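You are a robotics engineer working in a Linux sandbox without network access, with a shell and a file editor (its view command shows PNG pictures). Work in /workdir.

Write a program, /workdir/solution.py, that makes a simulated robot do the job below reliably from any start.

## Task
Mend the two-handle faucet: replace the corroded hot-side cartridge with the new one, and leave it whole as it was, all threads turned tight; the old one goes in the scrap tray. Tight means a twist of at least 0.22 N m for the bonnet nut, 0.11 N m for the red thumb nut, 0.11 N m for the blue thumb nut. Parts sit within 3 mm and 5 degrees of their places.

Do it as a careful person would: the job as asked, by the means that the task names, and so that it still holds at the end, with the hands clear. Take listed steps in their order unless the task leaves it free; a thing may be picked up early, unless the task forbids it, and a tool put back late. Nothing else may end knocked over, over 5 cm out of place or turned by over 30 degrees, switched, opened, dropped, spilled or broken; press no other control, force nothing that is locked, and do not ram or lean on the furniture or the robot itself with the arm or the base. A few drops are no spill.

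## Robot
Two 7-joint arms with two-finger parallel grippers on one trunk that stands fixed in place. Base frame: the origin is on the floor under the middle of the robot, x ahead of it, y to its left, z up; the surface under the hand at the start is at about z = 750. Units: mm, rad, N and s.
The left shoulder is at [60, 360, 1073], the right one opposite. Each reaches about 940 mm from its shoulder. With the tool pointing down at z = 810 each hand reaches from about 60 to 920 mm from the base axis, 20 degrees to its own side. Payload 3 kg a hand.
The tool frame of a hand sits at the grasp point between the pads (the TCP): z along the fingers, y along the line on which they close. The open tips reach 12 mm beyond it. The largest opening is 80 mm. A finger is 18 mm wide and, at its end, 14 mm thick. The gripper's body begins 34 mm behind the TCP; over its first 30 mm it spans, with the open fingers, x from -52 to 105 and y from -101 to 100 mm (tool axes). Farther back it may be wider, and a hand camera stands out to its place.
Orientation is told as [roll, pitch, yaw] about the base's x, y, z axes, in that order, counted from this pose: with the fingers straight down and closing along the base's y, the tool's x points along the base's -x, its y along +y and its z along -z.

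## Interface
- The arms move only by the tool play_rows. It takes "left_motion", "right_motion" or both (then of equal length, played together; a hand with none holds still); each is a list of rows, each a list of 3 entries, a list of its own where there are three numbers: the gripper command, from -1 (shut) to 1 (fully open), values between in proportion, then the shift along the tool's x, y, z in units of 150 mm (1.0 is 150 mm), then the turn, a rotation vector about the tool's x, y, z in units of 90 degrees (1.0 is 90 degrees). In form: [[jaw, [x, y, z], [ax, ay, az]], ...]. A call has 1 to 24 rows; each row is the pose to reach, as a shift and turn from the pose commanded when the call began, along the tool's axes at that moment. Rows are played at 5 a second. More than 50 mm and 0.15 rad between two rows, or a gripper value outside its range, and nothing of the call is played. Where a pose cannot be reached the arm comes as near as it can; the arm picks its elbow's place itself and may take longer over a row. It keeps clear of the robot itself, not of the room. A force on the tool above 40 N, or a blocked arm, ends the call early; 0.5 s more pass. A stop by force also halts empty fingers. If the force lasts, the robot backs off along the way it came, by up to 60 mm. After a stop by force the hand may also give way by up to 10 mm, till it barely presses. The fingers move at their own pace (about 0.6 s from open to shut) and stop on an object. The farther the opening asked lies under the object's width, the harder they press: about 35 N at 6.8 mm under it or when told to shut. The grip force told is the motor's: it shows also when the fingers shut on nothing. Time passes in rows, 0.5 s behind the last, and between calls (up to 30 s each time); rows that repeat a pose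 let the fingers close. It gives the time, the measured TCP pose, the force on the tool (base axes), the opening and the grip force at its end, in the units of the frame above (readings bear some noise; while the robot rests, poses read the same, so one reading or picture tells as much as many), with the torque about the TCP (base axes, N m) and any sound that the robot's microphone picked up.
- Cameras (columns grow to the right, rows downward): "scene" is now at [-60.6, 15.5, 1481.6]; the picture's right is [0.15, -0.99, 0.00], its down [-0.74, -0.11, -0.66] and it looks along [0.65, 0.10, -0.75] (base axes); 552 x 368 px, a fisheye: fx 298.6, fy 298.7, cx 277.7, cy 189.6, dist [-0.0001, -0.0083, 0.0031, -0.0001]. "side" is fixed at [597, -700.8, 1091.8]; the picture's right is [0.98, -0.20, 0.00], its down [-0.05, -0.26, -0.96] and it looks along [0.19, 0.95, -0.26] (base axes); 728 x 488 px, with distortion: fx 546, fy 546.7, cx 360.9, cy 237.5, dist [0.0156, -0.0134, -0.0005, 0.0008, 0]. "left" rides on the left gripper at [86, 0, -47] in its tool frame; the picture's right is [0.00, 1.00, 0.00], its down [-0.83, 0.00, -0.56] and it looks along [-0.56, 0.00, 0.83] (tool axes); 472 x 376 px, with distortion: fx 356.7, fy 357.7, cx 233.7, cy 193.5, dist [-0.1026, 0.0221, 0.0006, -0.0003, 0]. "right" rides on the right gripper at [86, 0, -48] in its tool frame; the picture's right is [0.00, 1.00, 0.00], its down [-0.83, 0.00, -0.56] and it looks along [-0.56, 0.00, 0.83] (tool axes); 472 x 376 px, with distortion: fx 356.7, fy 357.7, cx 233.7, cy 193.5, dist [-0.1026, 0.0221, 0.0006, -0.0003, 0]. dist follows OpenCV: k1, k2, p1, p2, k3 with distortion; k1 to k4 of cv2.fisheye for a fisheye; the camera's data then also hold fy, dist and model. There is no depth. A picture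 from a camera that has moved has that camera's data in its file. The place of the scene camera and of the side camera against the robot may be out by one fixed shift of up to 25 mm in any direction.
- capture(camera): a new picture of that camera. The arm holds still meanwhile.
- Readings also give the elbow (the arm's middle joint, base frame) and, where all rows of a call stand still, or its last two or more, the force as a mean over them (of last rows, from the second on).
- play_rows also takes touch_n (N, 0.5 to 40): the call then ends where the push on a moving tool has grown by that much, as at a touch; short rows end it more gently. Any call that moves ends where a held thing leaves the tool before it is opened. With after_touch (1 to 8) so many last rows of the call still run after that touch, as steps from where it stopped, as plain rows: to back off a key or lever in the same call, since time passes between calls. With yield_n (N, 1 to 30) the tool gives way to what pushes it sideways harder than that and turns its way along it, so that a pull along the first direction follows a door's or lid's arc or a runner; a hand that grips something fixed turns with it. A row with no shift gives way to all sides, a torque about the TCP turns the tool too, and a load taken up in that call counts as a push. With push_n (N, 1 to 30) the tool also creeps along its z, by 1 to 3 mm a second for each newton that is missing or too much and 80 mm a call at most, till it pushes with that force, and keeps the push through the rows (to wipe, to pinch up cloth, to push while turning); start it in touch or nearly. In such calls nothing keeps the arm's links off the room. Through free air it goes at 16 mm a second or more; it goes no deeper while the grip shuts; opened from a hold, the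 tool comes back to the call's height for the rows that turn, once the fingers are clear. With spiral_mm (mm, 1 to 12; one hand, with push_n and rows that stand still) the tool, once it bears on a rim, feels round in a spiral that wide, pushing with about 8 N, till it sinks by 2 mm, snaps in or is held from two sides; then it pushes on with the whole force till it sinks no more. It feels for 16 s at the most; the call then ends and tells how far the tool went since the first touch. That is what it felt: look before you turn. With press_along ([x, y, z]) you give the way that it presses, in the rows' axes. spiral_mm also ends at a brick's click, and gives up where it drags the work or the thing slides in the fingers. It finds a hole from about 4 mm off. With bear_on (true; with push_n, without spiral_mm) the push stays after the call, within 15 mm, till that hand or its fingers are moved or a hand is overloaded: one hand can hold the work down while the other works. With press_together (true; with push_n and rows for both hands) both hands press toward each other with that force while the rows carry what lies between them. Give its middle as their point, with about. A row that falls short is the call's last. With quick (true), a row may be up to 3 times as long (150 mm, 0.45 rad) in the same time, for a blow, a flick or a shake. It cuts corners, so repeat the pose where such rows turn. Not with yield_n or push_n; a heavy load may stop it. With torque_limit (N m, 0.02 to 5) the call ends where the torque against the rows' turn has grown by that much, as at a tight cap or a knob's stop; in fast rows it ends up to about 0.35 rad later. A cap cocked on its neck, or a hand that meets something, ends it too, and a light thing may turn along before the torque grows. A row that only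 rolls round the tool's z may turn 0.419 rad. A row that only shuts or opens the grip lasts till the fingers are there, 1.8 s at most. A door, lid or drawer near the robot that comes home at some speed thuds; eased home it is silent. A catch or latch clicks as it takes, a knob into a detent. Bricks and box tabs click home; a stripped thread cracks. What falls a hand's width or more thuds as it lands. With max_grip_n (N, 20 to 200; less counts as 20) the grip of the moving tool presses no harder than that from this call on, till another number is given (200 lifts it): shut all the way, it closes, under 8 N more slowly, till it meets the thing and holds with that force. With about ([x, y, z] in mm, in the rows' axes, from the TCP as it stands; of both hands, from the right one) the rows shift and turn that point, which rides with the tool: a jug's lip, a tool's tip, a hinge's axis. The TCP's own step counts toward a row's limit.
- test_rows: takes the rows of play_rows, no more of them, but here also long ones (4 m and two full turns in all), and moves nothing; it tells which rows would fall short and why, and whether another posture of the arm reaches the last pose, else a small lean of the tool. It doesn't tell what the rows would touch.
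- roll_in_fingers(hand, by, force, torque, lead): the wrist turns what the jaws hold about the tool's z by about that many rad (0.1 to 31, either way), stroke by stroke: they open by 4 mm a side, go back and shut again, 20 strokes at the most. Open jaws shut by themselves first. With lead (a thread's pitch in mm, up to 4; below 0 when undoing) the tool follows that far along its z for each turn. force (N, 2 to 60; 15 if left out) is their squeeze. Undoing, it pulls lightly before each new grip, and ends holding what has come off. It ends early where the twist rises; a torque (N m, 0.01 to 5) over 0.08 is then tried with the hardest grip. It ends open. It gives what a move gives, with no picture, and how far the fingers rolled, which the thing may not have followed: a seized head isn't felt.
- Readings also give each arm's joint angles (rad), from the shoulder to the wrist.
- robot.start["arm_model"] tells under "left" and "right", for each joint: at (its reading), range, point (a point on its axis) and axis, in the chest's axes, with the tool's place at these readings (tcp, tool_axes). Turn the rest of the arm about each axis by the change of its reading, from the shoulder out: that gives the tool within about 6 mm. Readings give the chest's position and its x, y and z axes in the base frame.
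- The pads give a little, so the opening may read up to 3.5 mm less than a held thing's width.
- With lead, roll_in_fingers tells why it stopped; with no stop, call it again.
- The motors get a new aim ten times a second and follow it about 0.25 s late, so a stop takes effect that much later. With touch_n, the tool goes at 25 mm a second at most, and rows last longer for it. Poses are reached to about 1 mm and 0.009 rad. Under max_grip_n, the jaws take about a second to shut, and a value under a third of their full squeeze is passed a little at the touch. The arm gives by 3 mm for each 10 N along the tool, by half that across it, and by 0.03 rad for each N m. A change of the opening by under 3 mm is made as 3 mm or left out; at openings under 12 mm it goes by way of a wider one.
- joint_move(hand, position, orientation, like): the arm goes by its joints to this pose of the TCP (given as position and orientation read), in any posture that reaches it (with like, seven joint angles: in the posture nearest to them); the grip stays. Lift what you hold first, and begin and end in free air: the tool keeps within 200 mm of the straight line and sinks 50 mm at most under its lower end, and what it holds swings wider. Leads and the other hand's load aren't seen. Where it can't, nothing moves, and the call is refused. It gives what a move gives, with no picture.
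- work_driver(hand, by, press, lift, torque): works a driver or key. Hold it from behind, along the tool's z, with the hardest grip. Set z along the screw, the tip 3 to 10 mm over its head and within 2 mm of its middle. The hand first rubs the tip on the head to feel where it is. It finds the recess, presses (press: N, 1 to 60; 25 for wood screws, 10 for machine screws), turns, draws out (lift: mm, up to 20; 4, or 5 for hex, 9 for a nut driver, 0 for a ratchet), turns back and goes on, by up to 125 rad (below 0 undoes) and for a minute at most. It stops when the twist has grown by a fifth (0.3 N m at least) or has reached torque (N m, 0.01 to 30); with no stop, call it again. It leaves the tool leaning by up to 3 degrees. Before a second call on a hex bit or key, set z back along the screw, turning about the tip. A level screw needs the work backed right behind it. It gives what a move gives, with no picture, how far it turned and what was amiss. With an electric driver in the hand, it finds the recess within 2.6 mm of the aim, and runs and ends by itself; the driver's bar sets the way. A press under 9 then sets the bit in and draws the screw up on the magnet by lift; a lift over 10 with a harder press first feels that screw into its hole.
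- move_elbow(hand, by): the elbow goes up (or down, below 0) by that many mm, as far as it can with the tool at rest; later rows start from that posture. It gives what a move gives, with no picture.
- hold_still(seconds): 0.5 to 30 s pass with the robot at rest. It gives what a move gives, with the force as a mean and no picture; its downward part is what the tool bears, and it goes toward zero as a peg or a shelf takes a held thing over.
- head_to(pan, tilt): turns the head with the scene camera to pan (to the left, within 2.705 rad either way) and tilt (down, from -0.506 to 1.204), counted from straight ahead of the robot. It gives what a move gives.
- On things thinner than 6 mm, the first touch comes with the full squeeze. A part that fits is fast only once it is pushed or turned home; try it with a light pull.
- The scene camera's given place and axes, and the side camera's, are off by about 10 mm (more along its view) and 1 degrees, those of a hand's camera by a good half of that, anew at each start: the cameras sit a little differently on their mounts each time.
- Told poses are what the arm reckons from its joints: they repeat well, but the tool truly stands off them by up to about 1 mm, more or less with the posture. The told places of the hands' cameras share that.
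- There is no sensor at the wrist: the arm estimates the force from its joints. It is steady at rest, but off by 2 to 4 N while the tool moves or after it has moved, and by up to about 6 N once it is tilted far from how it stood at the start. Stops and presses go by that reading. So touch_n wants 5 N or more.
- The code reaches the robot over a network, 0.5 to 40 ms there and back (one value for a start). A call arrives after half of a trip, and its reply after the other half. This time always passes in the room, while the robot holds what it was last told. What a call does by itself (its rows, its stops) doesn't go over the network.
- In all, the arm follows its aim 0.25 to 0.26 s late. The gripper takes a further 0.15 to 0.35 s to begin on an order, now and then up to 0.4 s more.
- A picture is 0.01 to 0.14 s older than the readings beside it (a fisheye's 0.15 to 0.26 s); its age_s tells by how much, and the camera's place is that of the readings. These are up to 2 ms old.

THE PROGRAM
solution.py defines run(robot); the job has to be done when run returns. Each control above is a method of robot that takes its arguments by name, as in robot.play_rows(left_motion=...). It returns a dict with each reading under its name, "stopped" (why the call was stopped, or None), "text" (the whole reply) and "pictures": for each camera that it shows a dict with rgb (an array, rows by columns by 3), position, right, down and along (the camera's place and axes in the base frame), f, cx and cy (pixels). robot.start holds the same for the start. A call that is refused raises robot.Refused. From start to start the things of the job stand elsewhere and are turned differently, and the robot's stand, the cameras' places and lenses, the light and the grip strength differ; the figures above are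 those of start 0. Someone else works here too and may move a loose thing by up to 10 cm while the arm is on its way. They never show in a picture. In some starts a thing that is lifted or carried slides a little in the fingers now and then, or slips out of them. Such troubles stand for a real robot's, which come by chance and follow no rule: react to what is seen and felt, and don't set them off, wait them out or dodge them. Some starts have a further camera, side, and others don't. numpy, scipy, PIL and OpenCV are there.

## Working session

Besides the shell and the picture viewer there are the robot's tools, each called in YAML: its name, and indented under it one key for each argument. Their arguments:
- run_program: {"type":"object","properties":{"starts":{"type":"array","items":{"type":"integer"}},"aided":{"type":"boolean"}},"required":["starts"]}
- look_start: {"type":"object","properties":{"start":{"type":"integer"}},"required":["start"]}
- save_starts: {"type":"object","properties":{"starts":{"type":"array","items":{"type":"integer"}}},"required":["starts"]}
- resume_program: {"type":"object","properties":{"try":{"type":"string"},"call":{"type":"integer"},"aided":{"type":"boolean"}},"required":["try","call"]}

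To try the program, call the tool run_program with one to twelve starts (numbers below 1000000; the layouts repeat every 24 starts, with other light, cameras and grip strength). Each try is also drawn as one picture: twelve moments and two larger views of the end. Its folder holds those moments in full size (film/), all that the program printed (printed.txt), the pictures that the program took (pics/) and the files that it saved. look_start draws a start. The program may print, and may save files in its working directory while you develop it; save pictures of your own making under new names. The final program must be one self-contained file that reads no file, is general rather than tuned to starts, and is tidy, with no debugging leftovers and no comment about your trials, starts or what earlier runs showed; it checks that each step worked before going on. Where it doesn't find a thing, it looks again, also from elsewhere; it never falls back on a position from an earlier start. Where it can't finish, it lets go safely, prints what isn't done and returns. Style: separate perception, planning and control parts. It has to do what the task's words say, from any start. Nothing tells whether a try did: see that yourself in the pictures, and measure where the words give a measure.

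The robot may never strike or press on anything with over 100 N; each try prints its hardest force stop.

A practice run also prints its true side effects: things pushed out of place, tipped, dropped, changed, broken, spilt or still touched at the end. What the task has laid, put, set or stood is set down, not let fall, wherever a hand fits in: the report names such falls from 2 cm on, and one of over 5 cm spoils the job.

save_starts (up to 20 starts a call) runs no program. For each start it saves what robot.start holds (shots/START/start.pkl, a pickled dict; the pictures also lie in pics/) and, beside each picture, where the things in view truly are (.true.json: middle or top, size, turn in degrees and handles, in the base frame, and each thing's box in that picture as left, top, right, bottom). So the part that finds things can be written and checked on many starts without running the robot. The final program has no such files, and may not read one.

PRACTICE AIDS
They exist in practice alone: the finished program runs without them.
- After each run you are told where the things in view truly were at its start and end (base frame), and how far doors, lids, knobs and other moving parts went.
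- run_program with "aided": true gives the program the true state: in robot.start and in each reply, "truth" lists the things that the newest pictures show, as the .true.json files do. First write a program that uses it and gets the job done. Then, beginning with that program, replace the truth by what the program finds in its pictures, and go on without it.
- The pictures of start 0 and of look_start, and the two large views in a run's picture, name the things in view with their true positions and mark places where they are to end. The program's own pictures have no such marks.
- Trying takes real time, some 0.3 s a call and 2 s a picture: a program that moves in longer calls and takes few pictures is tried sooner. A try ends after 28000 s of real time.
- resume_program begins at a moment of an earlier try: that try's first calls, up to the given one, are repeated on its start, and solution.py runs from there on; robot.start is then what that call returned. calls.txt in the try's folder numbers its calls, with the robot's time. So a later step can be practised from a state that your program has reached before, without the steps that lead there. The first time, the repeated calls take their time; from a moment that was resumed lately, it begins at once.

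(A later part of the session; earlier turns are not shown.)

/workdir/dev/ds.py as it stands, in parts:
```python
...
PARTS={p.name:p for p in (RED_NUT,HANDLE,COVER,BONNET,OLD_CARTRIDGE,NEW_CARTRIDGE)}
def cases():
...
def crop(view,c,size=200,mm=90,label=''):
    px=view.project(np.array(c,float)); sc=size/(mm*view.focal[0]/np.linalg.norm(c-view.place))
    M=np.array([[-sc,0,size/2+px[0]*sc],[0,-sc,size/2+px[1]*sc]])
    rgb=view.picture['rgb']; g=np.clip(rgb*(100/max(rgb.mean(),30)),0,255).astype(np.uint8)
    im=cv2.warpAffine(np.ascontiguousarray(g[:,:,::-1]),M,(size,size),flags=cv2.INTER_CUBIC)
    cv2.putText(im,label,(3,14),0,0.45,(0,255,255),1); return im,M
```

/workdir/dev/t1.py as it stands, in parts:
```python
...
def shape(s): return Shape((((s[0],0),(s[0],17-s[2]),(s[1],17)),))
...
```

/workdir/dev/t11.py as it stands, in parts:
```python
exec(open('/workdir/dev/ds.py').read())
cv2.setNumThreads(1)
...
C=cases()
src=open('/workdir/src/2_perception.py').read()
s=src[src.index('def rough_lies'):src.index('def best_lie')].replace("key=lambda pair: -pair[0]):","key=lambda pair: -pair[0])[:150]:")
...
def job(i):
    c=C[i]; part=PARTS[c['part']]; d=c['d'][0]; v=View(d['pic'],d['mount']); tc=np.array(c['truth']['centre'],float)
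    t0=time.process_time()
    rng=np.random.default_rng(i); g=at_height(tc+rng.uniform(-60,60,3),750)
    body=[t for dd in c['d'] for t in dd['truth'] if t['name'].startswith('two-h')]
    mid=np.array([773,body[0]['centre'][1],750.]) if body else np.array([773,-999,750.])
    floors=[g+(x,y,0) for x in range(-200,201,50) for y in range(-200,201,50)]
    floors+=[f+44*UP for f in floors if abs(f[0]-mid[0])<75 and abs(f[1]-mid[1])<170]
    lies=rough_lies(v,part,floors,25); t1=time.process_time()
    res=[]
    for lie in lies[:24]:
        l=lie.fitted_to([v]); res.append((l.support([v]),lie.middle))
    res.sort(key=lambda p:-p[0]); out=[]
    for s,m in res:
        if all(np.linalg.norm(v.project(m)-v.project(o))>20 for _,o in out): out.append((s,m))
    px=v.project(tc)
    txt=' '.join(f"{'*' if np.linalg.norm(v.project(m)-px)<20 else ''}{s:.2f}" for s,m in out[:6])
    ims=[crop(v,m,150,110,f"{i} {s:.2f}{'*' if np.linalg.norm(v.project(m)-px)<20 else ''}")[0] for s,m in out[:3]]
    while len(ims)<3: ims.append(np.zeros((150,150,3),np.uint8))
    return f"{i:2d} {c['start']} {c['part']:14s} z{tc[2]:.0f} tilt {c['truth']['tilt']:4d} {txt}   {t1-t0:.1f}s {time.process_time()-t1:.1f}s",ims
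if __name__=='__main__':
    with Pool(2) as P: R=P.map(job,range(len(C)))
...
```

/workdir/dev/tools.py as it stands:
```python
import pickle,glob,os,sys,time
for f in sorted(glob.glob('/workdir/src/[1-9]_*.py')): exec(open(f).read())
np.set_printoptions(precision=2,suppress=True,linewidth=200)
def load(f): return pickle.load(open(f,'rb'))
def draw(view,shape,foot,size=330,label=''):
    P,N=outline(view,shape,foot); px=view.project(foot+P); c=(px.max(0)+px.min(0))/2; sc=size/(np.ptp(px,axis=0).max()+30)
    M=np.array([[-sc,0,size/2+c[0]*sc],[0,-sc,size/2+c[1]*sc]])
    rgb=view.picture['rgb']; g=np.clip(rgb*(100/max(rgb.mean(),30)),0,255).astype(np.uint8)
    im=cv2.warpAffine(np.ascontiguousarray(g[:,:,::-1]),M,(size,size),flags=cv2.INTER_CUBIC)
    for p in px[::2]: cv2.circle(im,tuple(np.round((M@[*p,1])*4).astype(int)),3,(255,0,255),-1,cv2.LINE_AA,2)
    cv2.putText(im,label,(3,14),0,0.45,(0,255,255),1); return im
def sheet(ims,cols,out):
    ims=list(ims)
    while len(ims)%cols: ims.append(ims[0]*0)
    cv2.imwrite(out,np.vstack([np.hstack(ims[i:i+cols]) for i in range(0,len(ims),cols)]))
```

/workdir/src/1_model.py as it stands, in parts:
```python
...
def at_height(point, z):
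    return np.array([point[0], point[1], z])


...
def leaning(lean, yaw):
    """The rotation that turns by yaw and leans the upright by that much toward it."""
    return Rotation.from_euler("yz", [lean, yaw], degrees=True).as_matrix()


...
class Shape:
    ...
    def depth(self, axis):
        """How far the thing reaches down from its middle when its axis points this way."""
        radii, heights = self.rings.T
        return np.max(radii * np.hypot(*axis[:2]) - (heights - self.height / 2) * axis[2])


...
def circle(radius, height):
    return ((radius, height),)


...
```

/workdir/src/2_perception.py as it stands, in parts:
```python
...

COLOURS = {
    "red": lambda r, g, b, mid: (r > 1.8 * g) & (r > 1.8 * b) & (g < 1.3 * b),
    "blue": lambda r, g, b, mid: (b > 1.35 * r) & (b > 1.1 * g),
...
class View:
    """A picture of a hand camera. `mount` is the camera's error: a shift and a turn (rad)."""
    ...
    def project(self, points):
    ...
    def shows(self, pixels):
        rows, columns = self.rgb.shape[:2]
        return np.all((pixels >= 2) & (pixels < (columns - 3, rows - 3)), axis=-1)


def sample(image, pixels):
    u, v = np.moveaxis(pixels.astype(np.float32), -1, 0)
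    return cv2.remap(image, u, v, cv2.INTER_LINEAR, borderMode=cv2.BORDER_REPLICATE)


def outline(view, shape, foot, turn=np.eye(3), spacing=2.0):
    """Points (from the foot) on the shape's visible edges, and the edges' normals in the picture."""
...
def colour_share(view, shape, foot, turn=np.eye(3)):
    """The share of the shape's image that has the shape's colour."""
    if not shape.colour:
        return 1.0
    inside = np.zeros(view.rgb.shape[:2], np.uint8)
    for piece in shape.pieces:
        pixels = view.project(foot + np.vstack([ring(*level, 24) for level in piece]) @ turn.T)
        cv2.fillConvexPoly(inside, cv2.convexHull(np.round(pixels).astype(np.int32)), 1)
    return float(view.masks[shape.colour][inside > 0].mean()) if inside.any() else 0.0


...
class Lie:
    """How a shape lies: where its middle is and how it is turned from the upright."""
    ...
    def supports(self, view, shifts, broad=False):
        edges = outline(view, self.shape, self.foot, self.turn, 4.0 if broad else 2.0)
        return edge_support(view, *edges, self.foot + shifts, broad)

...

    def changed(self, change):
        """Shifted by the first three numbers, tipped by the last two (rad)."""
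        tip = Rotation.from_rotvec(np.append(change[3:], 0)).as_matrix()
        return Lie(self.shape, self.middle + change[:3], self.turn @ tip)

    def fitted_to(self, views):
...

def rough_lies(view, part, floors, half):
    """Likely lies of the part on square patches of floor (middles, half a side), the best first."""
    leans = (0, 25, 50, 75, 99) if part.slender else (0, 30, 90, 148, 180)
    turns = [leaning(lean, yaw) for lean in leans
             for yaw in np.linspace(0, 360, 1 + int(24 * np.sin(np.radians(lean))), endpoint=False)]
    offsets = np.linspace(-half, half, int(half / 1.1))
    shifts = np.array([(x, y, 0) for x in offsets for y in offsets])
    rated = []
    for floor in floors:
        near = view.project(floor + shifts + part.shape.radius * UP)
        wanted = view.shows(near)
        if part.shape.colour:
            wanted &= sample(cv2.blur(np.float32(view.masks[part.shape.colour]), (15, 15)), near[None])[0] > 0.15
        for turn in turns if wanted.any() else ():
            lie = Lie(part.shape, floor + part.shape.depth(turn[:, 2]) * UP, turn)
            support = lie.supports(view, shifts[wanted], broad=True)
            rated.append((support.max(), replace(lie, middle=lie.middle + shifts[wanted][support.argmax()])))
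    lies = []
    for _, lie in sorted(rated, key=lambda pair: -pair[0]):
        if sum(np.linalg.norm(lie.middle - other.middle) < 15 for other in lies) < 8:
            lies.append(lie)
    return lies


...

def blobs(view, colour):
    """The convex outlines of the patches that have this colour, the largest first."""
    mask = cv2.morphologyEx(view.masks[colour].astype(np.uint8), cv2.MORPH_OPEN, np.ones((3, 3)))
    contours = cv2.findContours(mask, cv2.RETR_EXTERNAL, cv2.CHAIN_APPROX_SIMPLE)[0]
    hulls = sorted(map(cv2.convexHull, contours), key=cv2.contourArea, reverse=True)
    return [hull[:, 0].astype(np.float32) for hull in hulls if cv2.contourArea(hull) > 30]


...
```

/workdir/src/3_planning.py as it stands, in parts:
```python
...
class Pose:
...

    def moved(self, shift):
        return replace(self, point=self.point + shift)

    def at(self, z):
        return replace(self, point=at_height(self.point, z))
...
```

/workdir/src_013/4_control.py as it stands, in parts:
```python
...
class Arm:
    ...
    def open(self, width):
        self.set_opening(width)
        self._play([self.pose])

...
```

View /workdir/pics/wide.png

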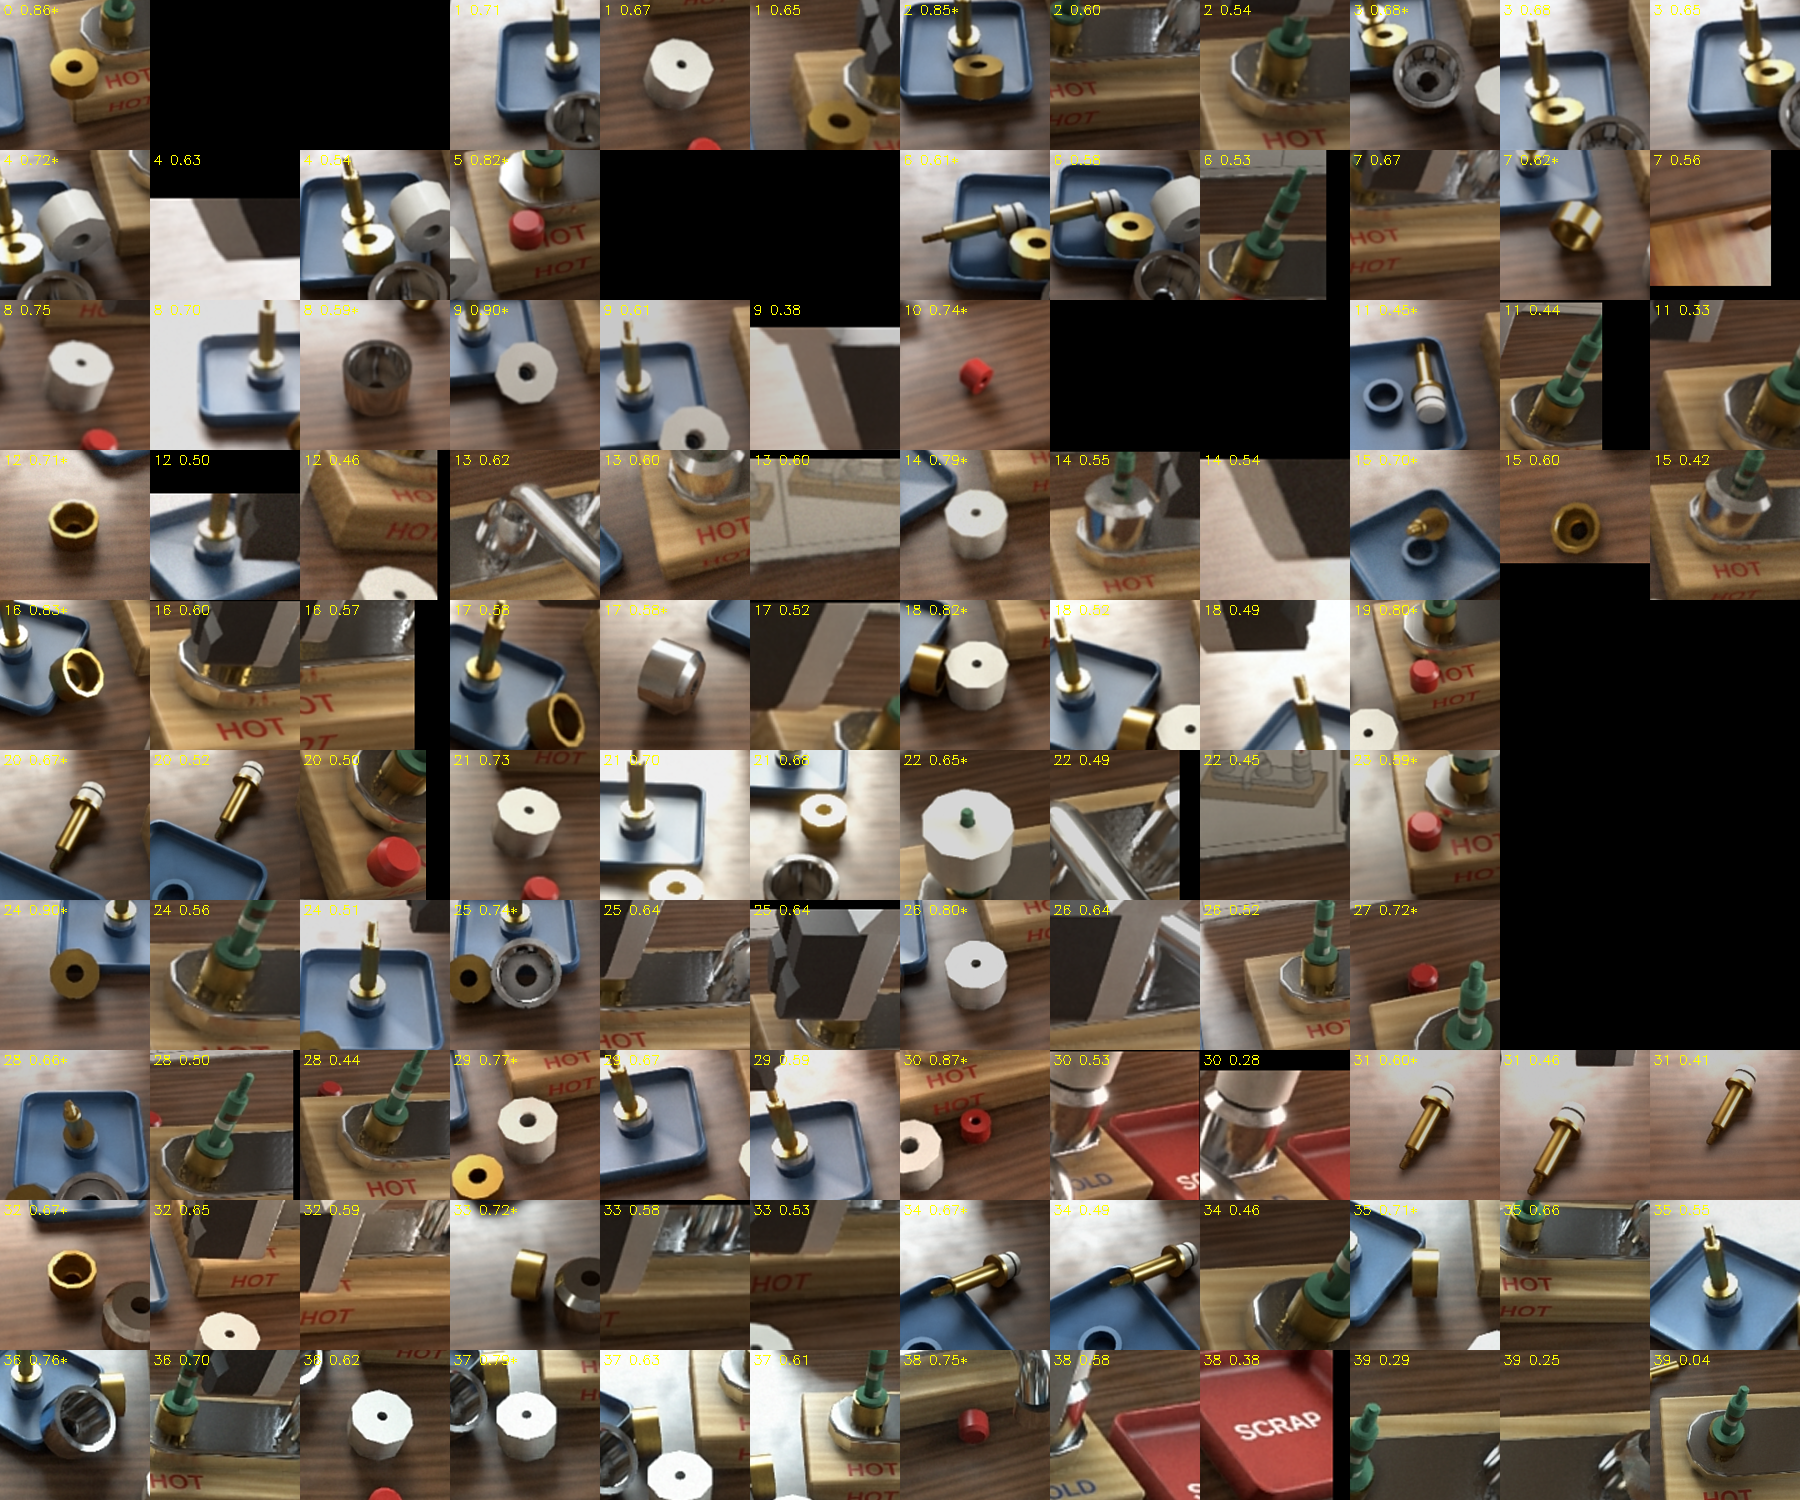

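```bash
cd /workdir; cat > dev/t12.py <<'EOF'
exec(open('/workdir/dev/ds.py').read())
cv2.setNumThreads(1)
from multiprocessing import Pool
C=cases()
def joint(views,part,floors,half):
    leans = (0, 25, 50, 75, 99) if part.slender else (0, 30, 90, 148, 180)
    turns = [leaning(lean, yaw) for lean in leans for yaw in np.linspace(0, 360, 1 + int(24 * np.sin(np.radians(lean))), endpoint=False)]
    offsets = np.linspace(-half, half, int(half / 1.4))
    shifts = np.array([(x, y, 0) for x in offsets for y in offsets])
    rated=[]
    for floor in floors:
        votes=0
        for view in views:
            near = view.project(floor + shifts + part.shape.radius * UP)
            w = view.shows(near)
            if part.shape.colour: w &= sample(cv2.blur(np.float32(view.masks[part.shape.colour]), (15, 15)), near[None])[0] > 0.15
            votes=votes+w
        wanted=votes>=2
        for turn in turns if wanted.any() else ():
            lie = Lie(part.shape, floor + part.shape.depth(turn[:, 2]) * UP, turn)
            support = np.mean([lie.supports(view, shifts[wanted], broad=True) for view in views],axis=0)
            rated.append((support.max(), replace(lie, middle=lie.middle + shifts[wanted][support.argmax()])))
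    lies=[]
    for s,lie in sorted(rated,key=lambda p:-p[0])[:400]:
        if sum(np.linalg.norm(lie.middle - o.middle) < 20 for o in lies) < 3: lies.append(lie)
    return lies
def job(i):
    c=C[i]; part=PARTS[c['part']]; V=[View(d['pic'],d['mount']) for d in c['d']][-3:]; tc=np.array(c['truth']['centre'],float)
    t0=time.process_time()
    rng=np.random.default_rng(i); g=at_height(tc+rng.uniform(-25,25,3),750)
    body=[t for dd in c['d'] for t in dd['truth'] if t['name'].startswith('two-h')]
    mid=np.array([773,body[0]['centre'][1],750.]) if body else np.array([773,-999,750.])
    floors=[g+(x,y,0) for x in range(-100,101,50) for y in range(-100,101,50)]
    floors+=[f+h*UP for f in floors if abs(f[0]-mid[0])<75 and abs(f[1]-mid[1])<170 for h in (36,52)]
    lies=joint(V,part,floors,25); t1=time.process_time()
    res=[]
    for lie in lies[:18]:
        l=lie.fitted_to(V); res.append((l.support(V),l))
    res.sort(key=lambda p:-p[0]); out=[]
    for s,m in res:
        if all(np.linalg.norm(m.middle-o.middle)>20 for _,o in out): out.append((s,m))
    star=lambda m:'*' if np.linalg.norm(m.middle-tc)<12 else ''
    txt=' '.join(f"{star(m)}{s:.2f}" for s,m in out[:6])
    ims=[crop(V[0],m.middle,150,110,f"{i} {s:.2f}{star(m)}")[0] for s,m in out[:3]]
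    while len(ims)<3: ims.append(np.zeros((150,150,3),np.uint8))
    return f"{i:2d} {c['start']} {c['part']:14s} z{tc[2]:.0f} tilt {c['truth']['tilt']:4d} {txt}   {t1-t0:.1f}s {time.process_time()-t1:.1f}s",ims
if __name__=='__main__':
    with Pool(2) as P: R=P.map(job,range(len(C)))
    for r in R: print(r[0])
    sheet([im for r in R for im in r[1]],12,'/workdir/pics/wide.png')
EOF
time python3 dev/t12.py
```

```text
 0 24 bonnet nut     z795 tilt    0 *0.85 0.46 0.43 0.42 0.39 0.39   5.2s 1.0s
 1 24 trim cover     z766 tilt  180 *0.71 0.40 0.40 0.35 0.34 0.33   26.7s 1.0s
 2 25 bonnet nut     z770 tilt   24 *0.87 0.39 0.33 0.29 0.27 0.26   2.2s 0.9s
 3 25 trim cover     z773 tilt  154 *0.62 0.43 0.39 0.37 0.36 0.35   30.8s 0.8s
 4 25 handle         z785 tilt   90 0.40 0.40 0.34 0.31 0.30 0.30   4.6s 0.7s
 5 25 red thumb nut  z794 tilt    0 *0.83 0.25   0.9s 0.2s
 6 25 new cartridge  z771 tilt   93 *0.49 0.34 0.33 0.32 0.31 0.27   3.3s 0.9s
 7 26 bonnet nut     z768 tilt   90 *0.58 0.46 0.34 0.29 0.27 0.15   2.6s 0.9s
 8 26 trim cover     z766 tilt  180 *0.69 0.31 0.29 0.27 0.27 0.26   27.9s 0.9s
 9 26 handle         z773 tilt  146 *0.87 0.27 0.26 0.25 0.23 0.21   3.4s 0.6s
10 26 red thumb nut  z761 tilt   86 *0.80   0.5s 0.1s
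11 26 new cartridge  z763 tilt   99 *0.70 0.32 0.28 0.18 0.18 0.17   9.2s 1.0s
12 27 bonnet nut     z759 tilt  180 *0.73 0.25 0.22 0.22 0.22 0.09   2.1s 0.7s
13 27 trim cover     z818 tilt    0 *0.55 0.36 0.36 0.33 0.33 0.31   45.4s 0.8s
14 27 handle         z763 tilt    0 *0.85 0.34 0.30 0.30 0.27 0.24   5.4s 0.7s
15 27 new cartridge  z785 tilt   46 *0.48 0.33 0.23 0.22 0.21 0.20   4.3s 0.8s
16 28 bonnet nut     z768 tilt  142 *0.73 0.41 0.41 0.35 0.33 0.33   5.5s 0.7s
17 28 trim cover     z775 tilt   90 *0.56 0.33 0.29 0.26 0.26 0.26   24.7s 1.0s
18 28 handle         z763 tilt    0 *0.75 0.28 0.24 0.23 0.21 0.21   3.2s 0.9s
19 28 red thumb nut  z794 tilt    0 *0.81 0.19   0.6s 0.3s
20 28 new cartridge  z759 tilt   99 *0.65 0.35 0.33 0.33 0.31 0.29   14.5s 0.9s
21 29 trim cover     z766 tilt  180 *0.72 0.31 0.30 0.29 0.28 0.25   24.0s 0.9s
22 29 handle         z852 tilt    2 0.32 0.29 0.29 0.28 0.27 0.23   7.0s 0.8s
23 29 red thumb nut  z794 tilt    0 *0.84 0.30 0.28   0.4s 0.3s
24 30 bonnet nut     z767 tilt   33 *0.87 0.32 0.28 0.19 0.17 0.17   1.4s 0.7s
25 30 trim cover     z774 tilt  147 *0.74 0.34 0.33 0.31 0.29 0.29   26.0s 0.8s
26 30 handle         z763 tilt    0 *0.83 0.36 0.36 0.30 0.30 0.28   4.6s 0.8s
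27 30 red thumb nut  z758 tilt    0 *0.74 0.61   0.5s 0.3s
28 30 new cartridge  z791 tilt   17 *0.56 0.28 0.27 0.27 0.25 0.24   6.1s 1.3s
29 31 handle         z763 tilt  180 *0.83 0.35 0.28 0.22 0.22 0.20   4.6s 0.8s
30 31 red thumb nut  z759 tilt  180 *0.86 0.12   0.5s 0.2s
31 31 new cartridge  z759 tilt   99    0.0s 0.0s
32 33 bonnet nut     z759 tilt  180 0.38 0.25 0.18 0.14 0.14 0.14   2.7s 0.7s
33 34 bonnet nut     z768 tilt   90 *0.62 0.37 0.34 0.28 0.28 0.27   3.5s 0.7s
34 34 new cartridge  z767 tilt   76 *0.63 0.34 0.28 0.27 0.23 0.17   5.7s 0.8s
35 35 bonnet nut     z767 tilt   90 *0.71 0.39 0.37 0.31 0.29 0.28   3.9s 0.7s
36 35 trim cover     z774 tilt  147 *0.67 0.47 0.38 0.37 0.36 0.35   24.4s 0.7s
37 35 handle         z763 tilt    0 *0.80 0.45 0.42 0.40 0.32 0.22   4.4s 0.6s
38 35 red thumb nut  z761 tilt   90 *0.85 0.06   0.5s 0.2s
39 35 new cartridge  z759 tilt   99 0.58 0.47 0.46 0.38 0.18 0.16   3.6s 0.6s
real	3m25.380s
user	6m18.443s
sys	0m0.476s
```

```bash
cd /workdir; python3 - <<'EOF'
import re
p='/workdir/src/2_perception.py'
s=open(p).read()
a=s.index('def rough_lies'); b=s.index('def blobs')
s=s[:a]+'''def spread(rated, most, apart=15.0):
    """The best of the rated lies, with no more than a few at any one place."""
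    lies = []
    for _, lie in sorted(rated, key=lambda pair: -pair[0]):
        if sum(np.linalg.norm(lie.middle - other.middle) < apart for other in lies) < 6:
            lies.append(lie)
        if len(lies) == most:
            break
    return lies


def rough_lies(view, part, floors):
    """The lies that one view suggests for the part on square patches of floor (their middles)."""
    leans = (0, 25, 50, 75, 99) if part.slender else (0, 30, 90, 148, 180)
    turns = [leaning(lean, yaw) for lean in leans
             for yaw in np.linspace(0, 360, 1 + int(24 * np.sin(np.radians(lean))), endpoint=False)]
    offsets = np.linspace(-PATCH / 2, PATCH / 2, 20)
    shifts = np.array([(x, y, 0) for x in offsets for y in offsets])
    coloured = cv2.blur(np.float32(view.masks[part.shape.colour]), (21, 21))
    rated = []
    for floor in floors:
        pixels = view.project(floor + shifts + part.shape.radius * UP)
        likely = shifts[view.shows(pixels) & (sample(coloured, pixels[None])[0] > 0.08)]
        for turn in turns if len(likely) else ():
            lie = Lie(part.shape, floor + part.shape.depth(turn[:, 2]) * UP, turn)
            support = lie.supports(view, likely, broad=True)
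            rated.append((support.max(), lie.moved(likely[support.argmax()])))
    return spread(rated, 60)


def best_lie(views, part, floors, allowed):
    """The allowed lie near these patches of floor that fits best in all the views, and its support."""
    rated = []
    for view in views:
        for lie in rough_lies(view, part, floors):
            ray = (lie.middle - view.place) / np.linalg.norm(lie.middle - view.place)
            shifts = np.arange(-70, 45, 1.5)[:, None] * ray
            support = sum(lie.supports(other, shifts, broad=True) for other in views)
            rated.append((support.max(), lie.moved(shifts[support.argmax()])))
    best = (None, 0.0)
    for lie in spread([pair for pair in rated if allowed(pair[1])], 18):
        lie = lie.fitted_to(views)
        for lie in filter(allowed, (lie, lie.changed(np.array([0, 0, 0, np.pi, 0])).fitted_to(views))):
            best = max(best, (lie, lie.support(views)), key=lambda pair: pair[1])
    return best


'''+s[b:]
s=s.replace('''    def changed(self, change):''','''    def moved(self, shift):
        return replace(self, middle=self.middle + shift)

    def changed(self, change):''')
s=s.replace('''COLOURS = {
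''','''PATCH = 50.0
COLOURS = {
    "": lambda r, g, b, mid: r > 0,
''')
s=s.replace('''    if not shape.colour:
        return 1.0
    inside''','''    inside''')
open(p,'w').write(s)
EOF
cat > dev/t12.py <<'EOF'
exec(open('/workdir/dev/ds.py').read())
cv2.setNumThreads(1)
from multiprocessing import Pool
C=cases()
def job(i):
    c=C[i]; part=PARTS[c['part']]; V=[View(d['pic'],d['mount']) for d in c['d']][-3:]; tc=np.array(c['truth']['centre'],float)
    t0=time.process_time()
    rng=np.random.default_rng(i); g=at_height(tc+rng.uniform(-25,25,3),750)
    body=[t for dd in c['d'] for t in dd['truth'] if t['name'].startswith('two-h')]
    mid=np.array([773,body[0]['centre'][1],750.]) if body else np.array([773,-999,750.])
    floors=[g+(x,y,0) for x in range(-100,101,50) for y in range(-100,101,50)]
    floors+=[f+44*UP for f in floors if abs(f[0]-mid[0])<75 and abs(f[1]-mid[1])<170]
    lie,sup=best_lie(V,part,floors,lambda l:True); t1=time.process_time()
    fl,fs=best_lie(V,part,floors,lambda l:np.linalg.norm(l.middle-tc)>25+20*part.slender)
    ims=[]
    for v in V:
        im,M=crop(v,tc,150,110,f"{i} {sup:.2f}")
        if lie:
            for p in v.project(lie.foot+outline(v,lie.shape,lie.foot,lie.turn)[0])[::2]: cv2.circle(im,tuple(np.round((M@[*p,1])*4).astype(int)),2,(255,0,255),-1,cv2.LINE_AA,2)
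        ims.append(im)
    while len(ims)<3: ims.append(np.zeros((150,150,3),np.uint8))
    return f"{i:2d} {c['start']} {c['part']:14s} z{tc[2]:.0f} tilt {c['truth']['tilt']:4d} "+(f"est {lie.lean:4.0f} err {lie.middle-tc} sup {sup:.2f}" if lie else 'none')+(f" false {fs:.2f} {fl.middle-tc}" if fl else '')+f"  {t1-t0:.1f}s",ims
if __name__=='__main__':
    with Pool(2) as P: R=P.map(job,range(len(C)),1)
    for r in R: print(r[0])
    sheet([im for r in R for im in r[1]],12,'/workdir/pics/wide.png')
EOF
time python3 dev/t12.py
```

```text
 0 24 bonnet nut     z795 tilt    0 est    0 err [-0.18  0.82 -0.14] sup 0.85 false 0.45 [ 28.47 -32.29  11.88]  7.2s
 1 24 trim cover     z766 tilt  180 est  180 err [-0.79  0.93  0.44] sup 0.71 false 0.41 [50.64 38.02  5.11]  32.2s
 2 25 bonnet nut     z770 tilt   24 est   24 err [ 1.13  0.35 -0.06] sup 0.87 false 0.39 [ 19.54 -82.15  -3.48]  5.8s
 3 25 trim cover     z773 tilt  154 est  154 err [1.4  0.3  0.14] sup 0.62 false 0.44 [ 44.57  60.37 -26.51]  31.6s
 4 25 handle         z785 tilt   90 est   89 err [1.5  0.48 0.38] sup 0.75 false 0.42 [ -1.28  39.36 -19.75]  9.2s
 5 25 red thumb nut  z794 tilt    0 est    1 err [ 1.19 -0.21  1.  ] sup 0.83 false 0.13 [ 7.89 17.43 39.56]  2.6s
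 6 25 new cartridge  z771 tilt   93 est   92 err [ 0.71 -0.51  0.27] sup 0.72 false 0.33 [-18.37 -39.66 -16.71]  10.8s
 7 26 bonnet nut     z768 tilt   90 est   92 err [-0.12 -0.74  0.08] sup 0.58 false 0.46 [  34.79 -100.6     4.42]  5.1s
 8 26 trim cover     z766 tilt  180 est  180 err [ 0.5  -0.28  0.1 ] sup 0.69 false 0.32 [ 1.13  2.16 27.43]  33.4s
 9 26 handle         z773 tilt  146 est  147 err [ 0.27 -0.25  0.13] sup 0.87 false 0.41 [ 20.74 -89.47   6.58]  7.9s
10 26 red thumb nut  z761 tilt   86 est   87 err [ 0.75 -0.36 -0.28] sup 0.80  1.8s
11 26 new cartridge  z763 tilt   99 est   99 err [-0.04 -0.86 -0.02] sup 0.71 false 0.30 [-37.21 -43.59  21.24]  12.3s
12 27 bonnet nut     z759 tilt  180 est  178 err [ 0.89  0.09 -0.38] sup 0.73 false 0.27 [-99.86 -77.05   2.68]  5.8s
13 27 trim cover     z818 tilt    0 est    0 err [0.65 0.35 0.39] sup 0.55 false 0.36 [-31.6   30.49 -49.4 ]  46.1s
14 27 handle         z763 tilt    0 est    0 err [1.19 0.19 0.65] sup 0.85 false 0.34 [107.29 -41.65  24.93]  8.4s
15 27 new cartridge  z785 tilt   46 est   46 err [ 1.51  0.06 -0.02] sup 0.73 false 0.31 [  1.7  -46.21  -8.22]  11.2s
16 28 bonnet nut     z768 tilt  142 est  143 err [ 0.72 -1.22  2.44] sup 0.73 false 0.48 [ 10.8  -91.9    7.84]  10.1s
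17 28 trim cover     z775 tilt   90 est   89 err [ 1.25 -1.98  0.64] sup 0.56 false 0.33 [134.5  -94.14 -19.81]  26.5s
18 28 handle         z763 tilt    0 est    1 err [ 0.67 -1.83  4.51] sup 0.75 false 0.43 [-0.06 -1.35 30.88]  7.0s
19 28 red thumb nut  z794 tilt    0 est    1 err [-0.12 -1.75  2.66] sup 0.81 false 0.31 [ -3.77 -25.01 -20.89]  2.5s
20 28 new cartridge  z759 tilt   99 est   97 err [ 0.54 -2.13  3.39] sup 0.65 false 0.38 [-100.69    0.71    9.71]  20.2s
21 29 trim cover     z766 tilt  180 est  180 err [ 0.78 -0.3   0.27] sup 0.72 false 0.36 [  41.86 -112.09   -6.  ]  31.9s
22 29 handle         z852 tilt    2 est   86 err [  0.91 -10.44  10.42] sup 0.34 false 0.34 [ -1.34  64.05 -57.51]  9.7s
23 29 red thumb nut  z794 tilt    0 est    0 err [ 1.22 -0.98  0.2 ] sup 0.84 false 0.41 [ -2.77 -23.47 -23.13]  2.4s
24 30 bonnet nut     z767 tilt   33 est   33 err [-0.32 -0.    0.5 ] sup 0.87 false 0.36 [ 62.83 -30.3    5.78]  6.3s
25 30 trim cover     z774 tilt  147 est  147 err [-0.72  0.76  0.56] sup 0.74 false 0.34 [ 41.91 -25.1    1.03]  35.8s
26 30 handle         z763 tilt    0 est    1 err [-0.25  0.37  1.03] sup 0.83 false 0.38 [ 8.17 77.25 14.58]  9.5s
27 30 red thumb nut  z758 tilt    0 est    2 err [ 1.43 -0.15 -0.9 ] sup 0.74 false 0.59 [-16.05   3.87  21.8 ]  2.2s
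28 30 new cartridge  z791 tilt   17 est   22 err [-1.27  2.01  0.96] sup 0.59 false 0.28 [-21.54  48.27 -34.93]  10.6s
29 31 handle         z763 tilt  180 est  180 err [-0.16 -0.39 -0.55] sup 0.83 false 0.37 [18.08  2.7  66.7 ]  7.2s
30 31 red thumb nut  z759 tilt  180 est  178 err [-0.21 -0.65 -1.36] sup 0.86 false 0.24 [ 5.83 16.69 24.28]  2.2s
31 31 new cartridge  z759 tilt   99 est  101 err [ 27.44   1.84 -36.52] sup 0.63 false 0.39 [ 44.87  -8.59 -29.71]  2.8s
32 33 bonnet nut     z759 tilt  180 est  178 err [-1.82 -1.39 -0.76] sup 0.75 false 0.34 [-6.53 -3.35 24.19]  6.9s
33 34 bonnet nut     z768 tilt   90 est   91 err [0.78 0.1  0.94] sup 0.63 false 0.35 [-77.67  28.2   -3.07]  8.5s
34 34 new cartridge  z767 tilt   76 est   75 err [0.51 0.51 1.51] sup 0.64 false 0.28 [  6.38 -97.91  16.07]  10.0s
35 35 bonnet nut     z767 tilt   90 est   91 err [-0.22  1.07 -0.59] sup 0.71 false 0.40 [ 36.94 -78.64  33.92]  6.0s
36 35 trim cover     z774 tilt  147 est  146 err [-0.62  1.16 -0.99] sup 0.67 false 0.49 [ 28.4  -78.22 -10.13]  36.9s
37 35 handle         z763 tilt    0 est    0 err [ 0.23  0.84 -1.22] sup 0.80 false 0.47 [12.86 58.83 13.55]  8.5s
38 35 red thumb nut  z761 tilt   90 est   90 err [-0.3   1.47 -1.68] sup 0.85 false 0.12 [12.6  35.27 42.77]  3.0s
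39 35 new cartridge  z759 tilt   99 est   81 err [ 29.43  -2.22 -38.11] sup 0.59 false 0.50 [ 61.1   -5.31 -78.62]  6.3s
real	8m43.528s
user	16m49.197s
sys	0m0.440s
```

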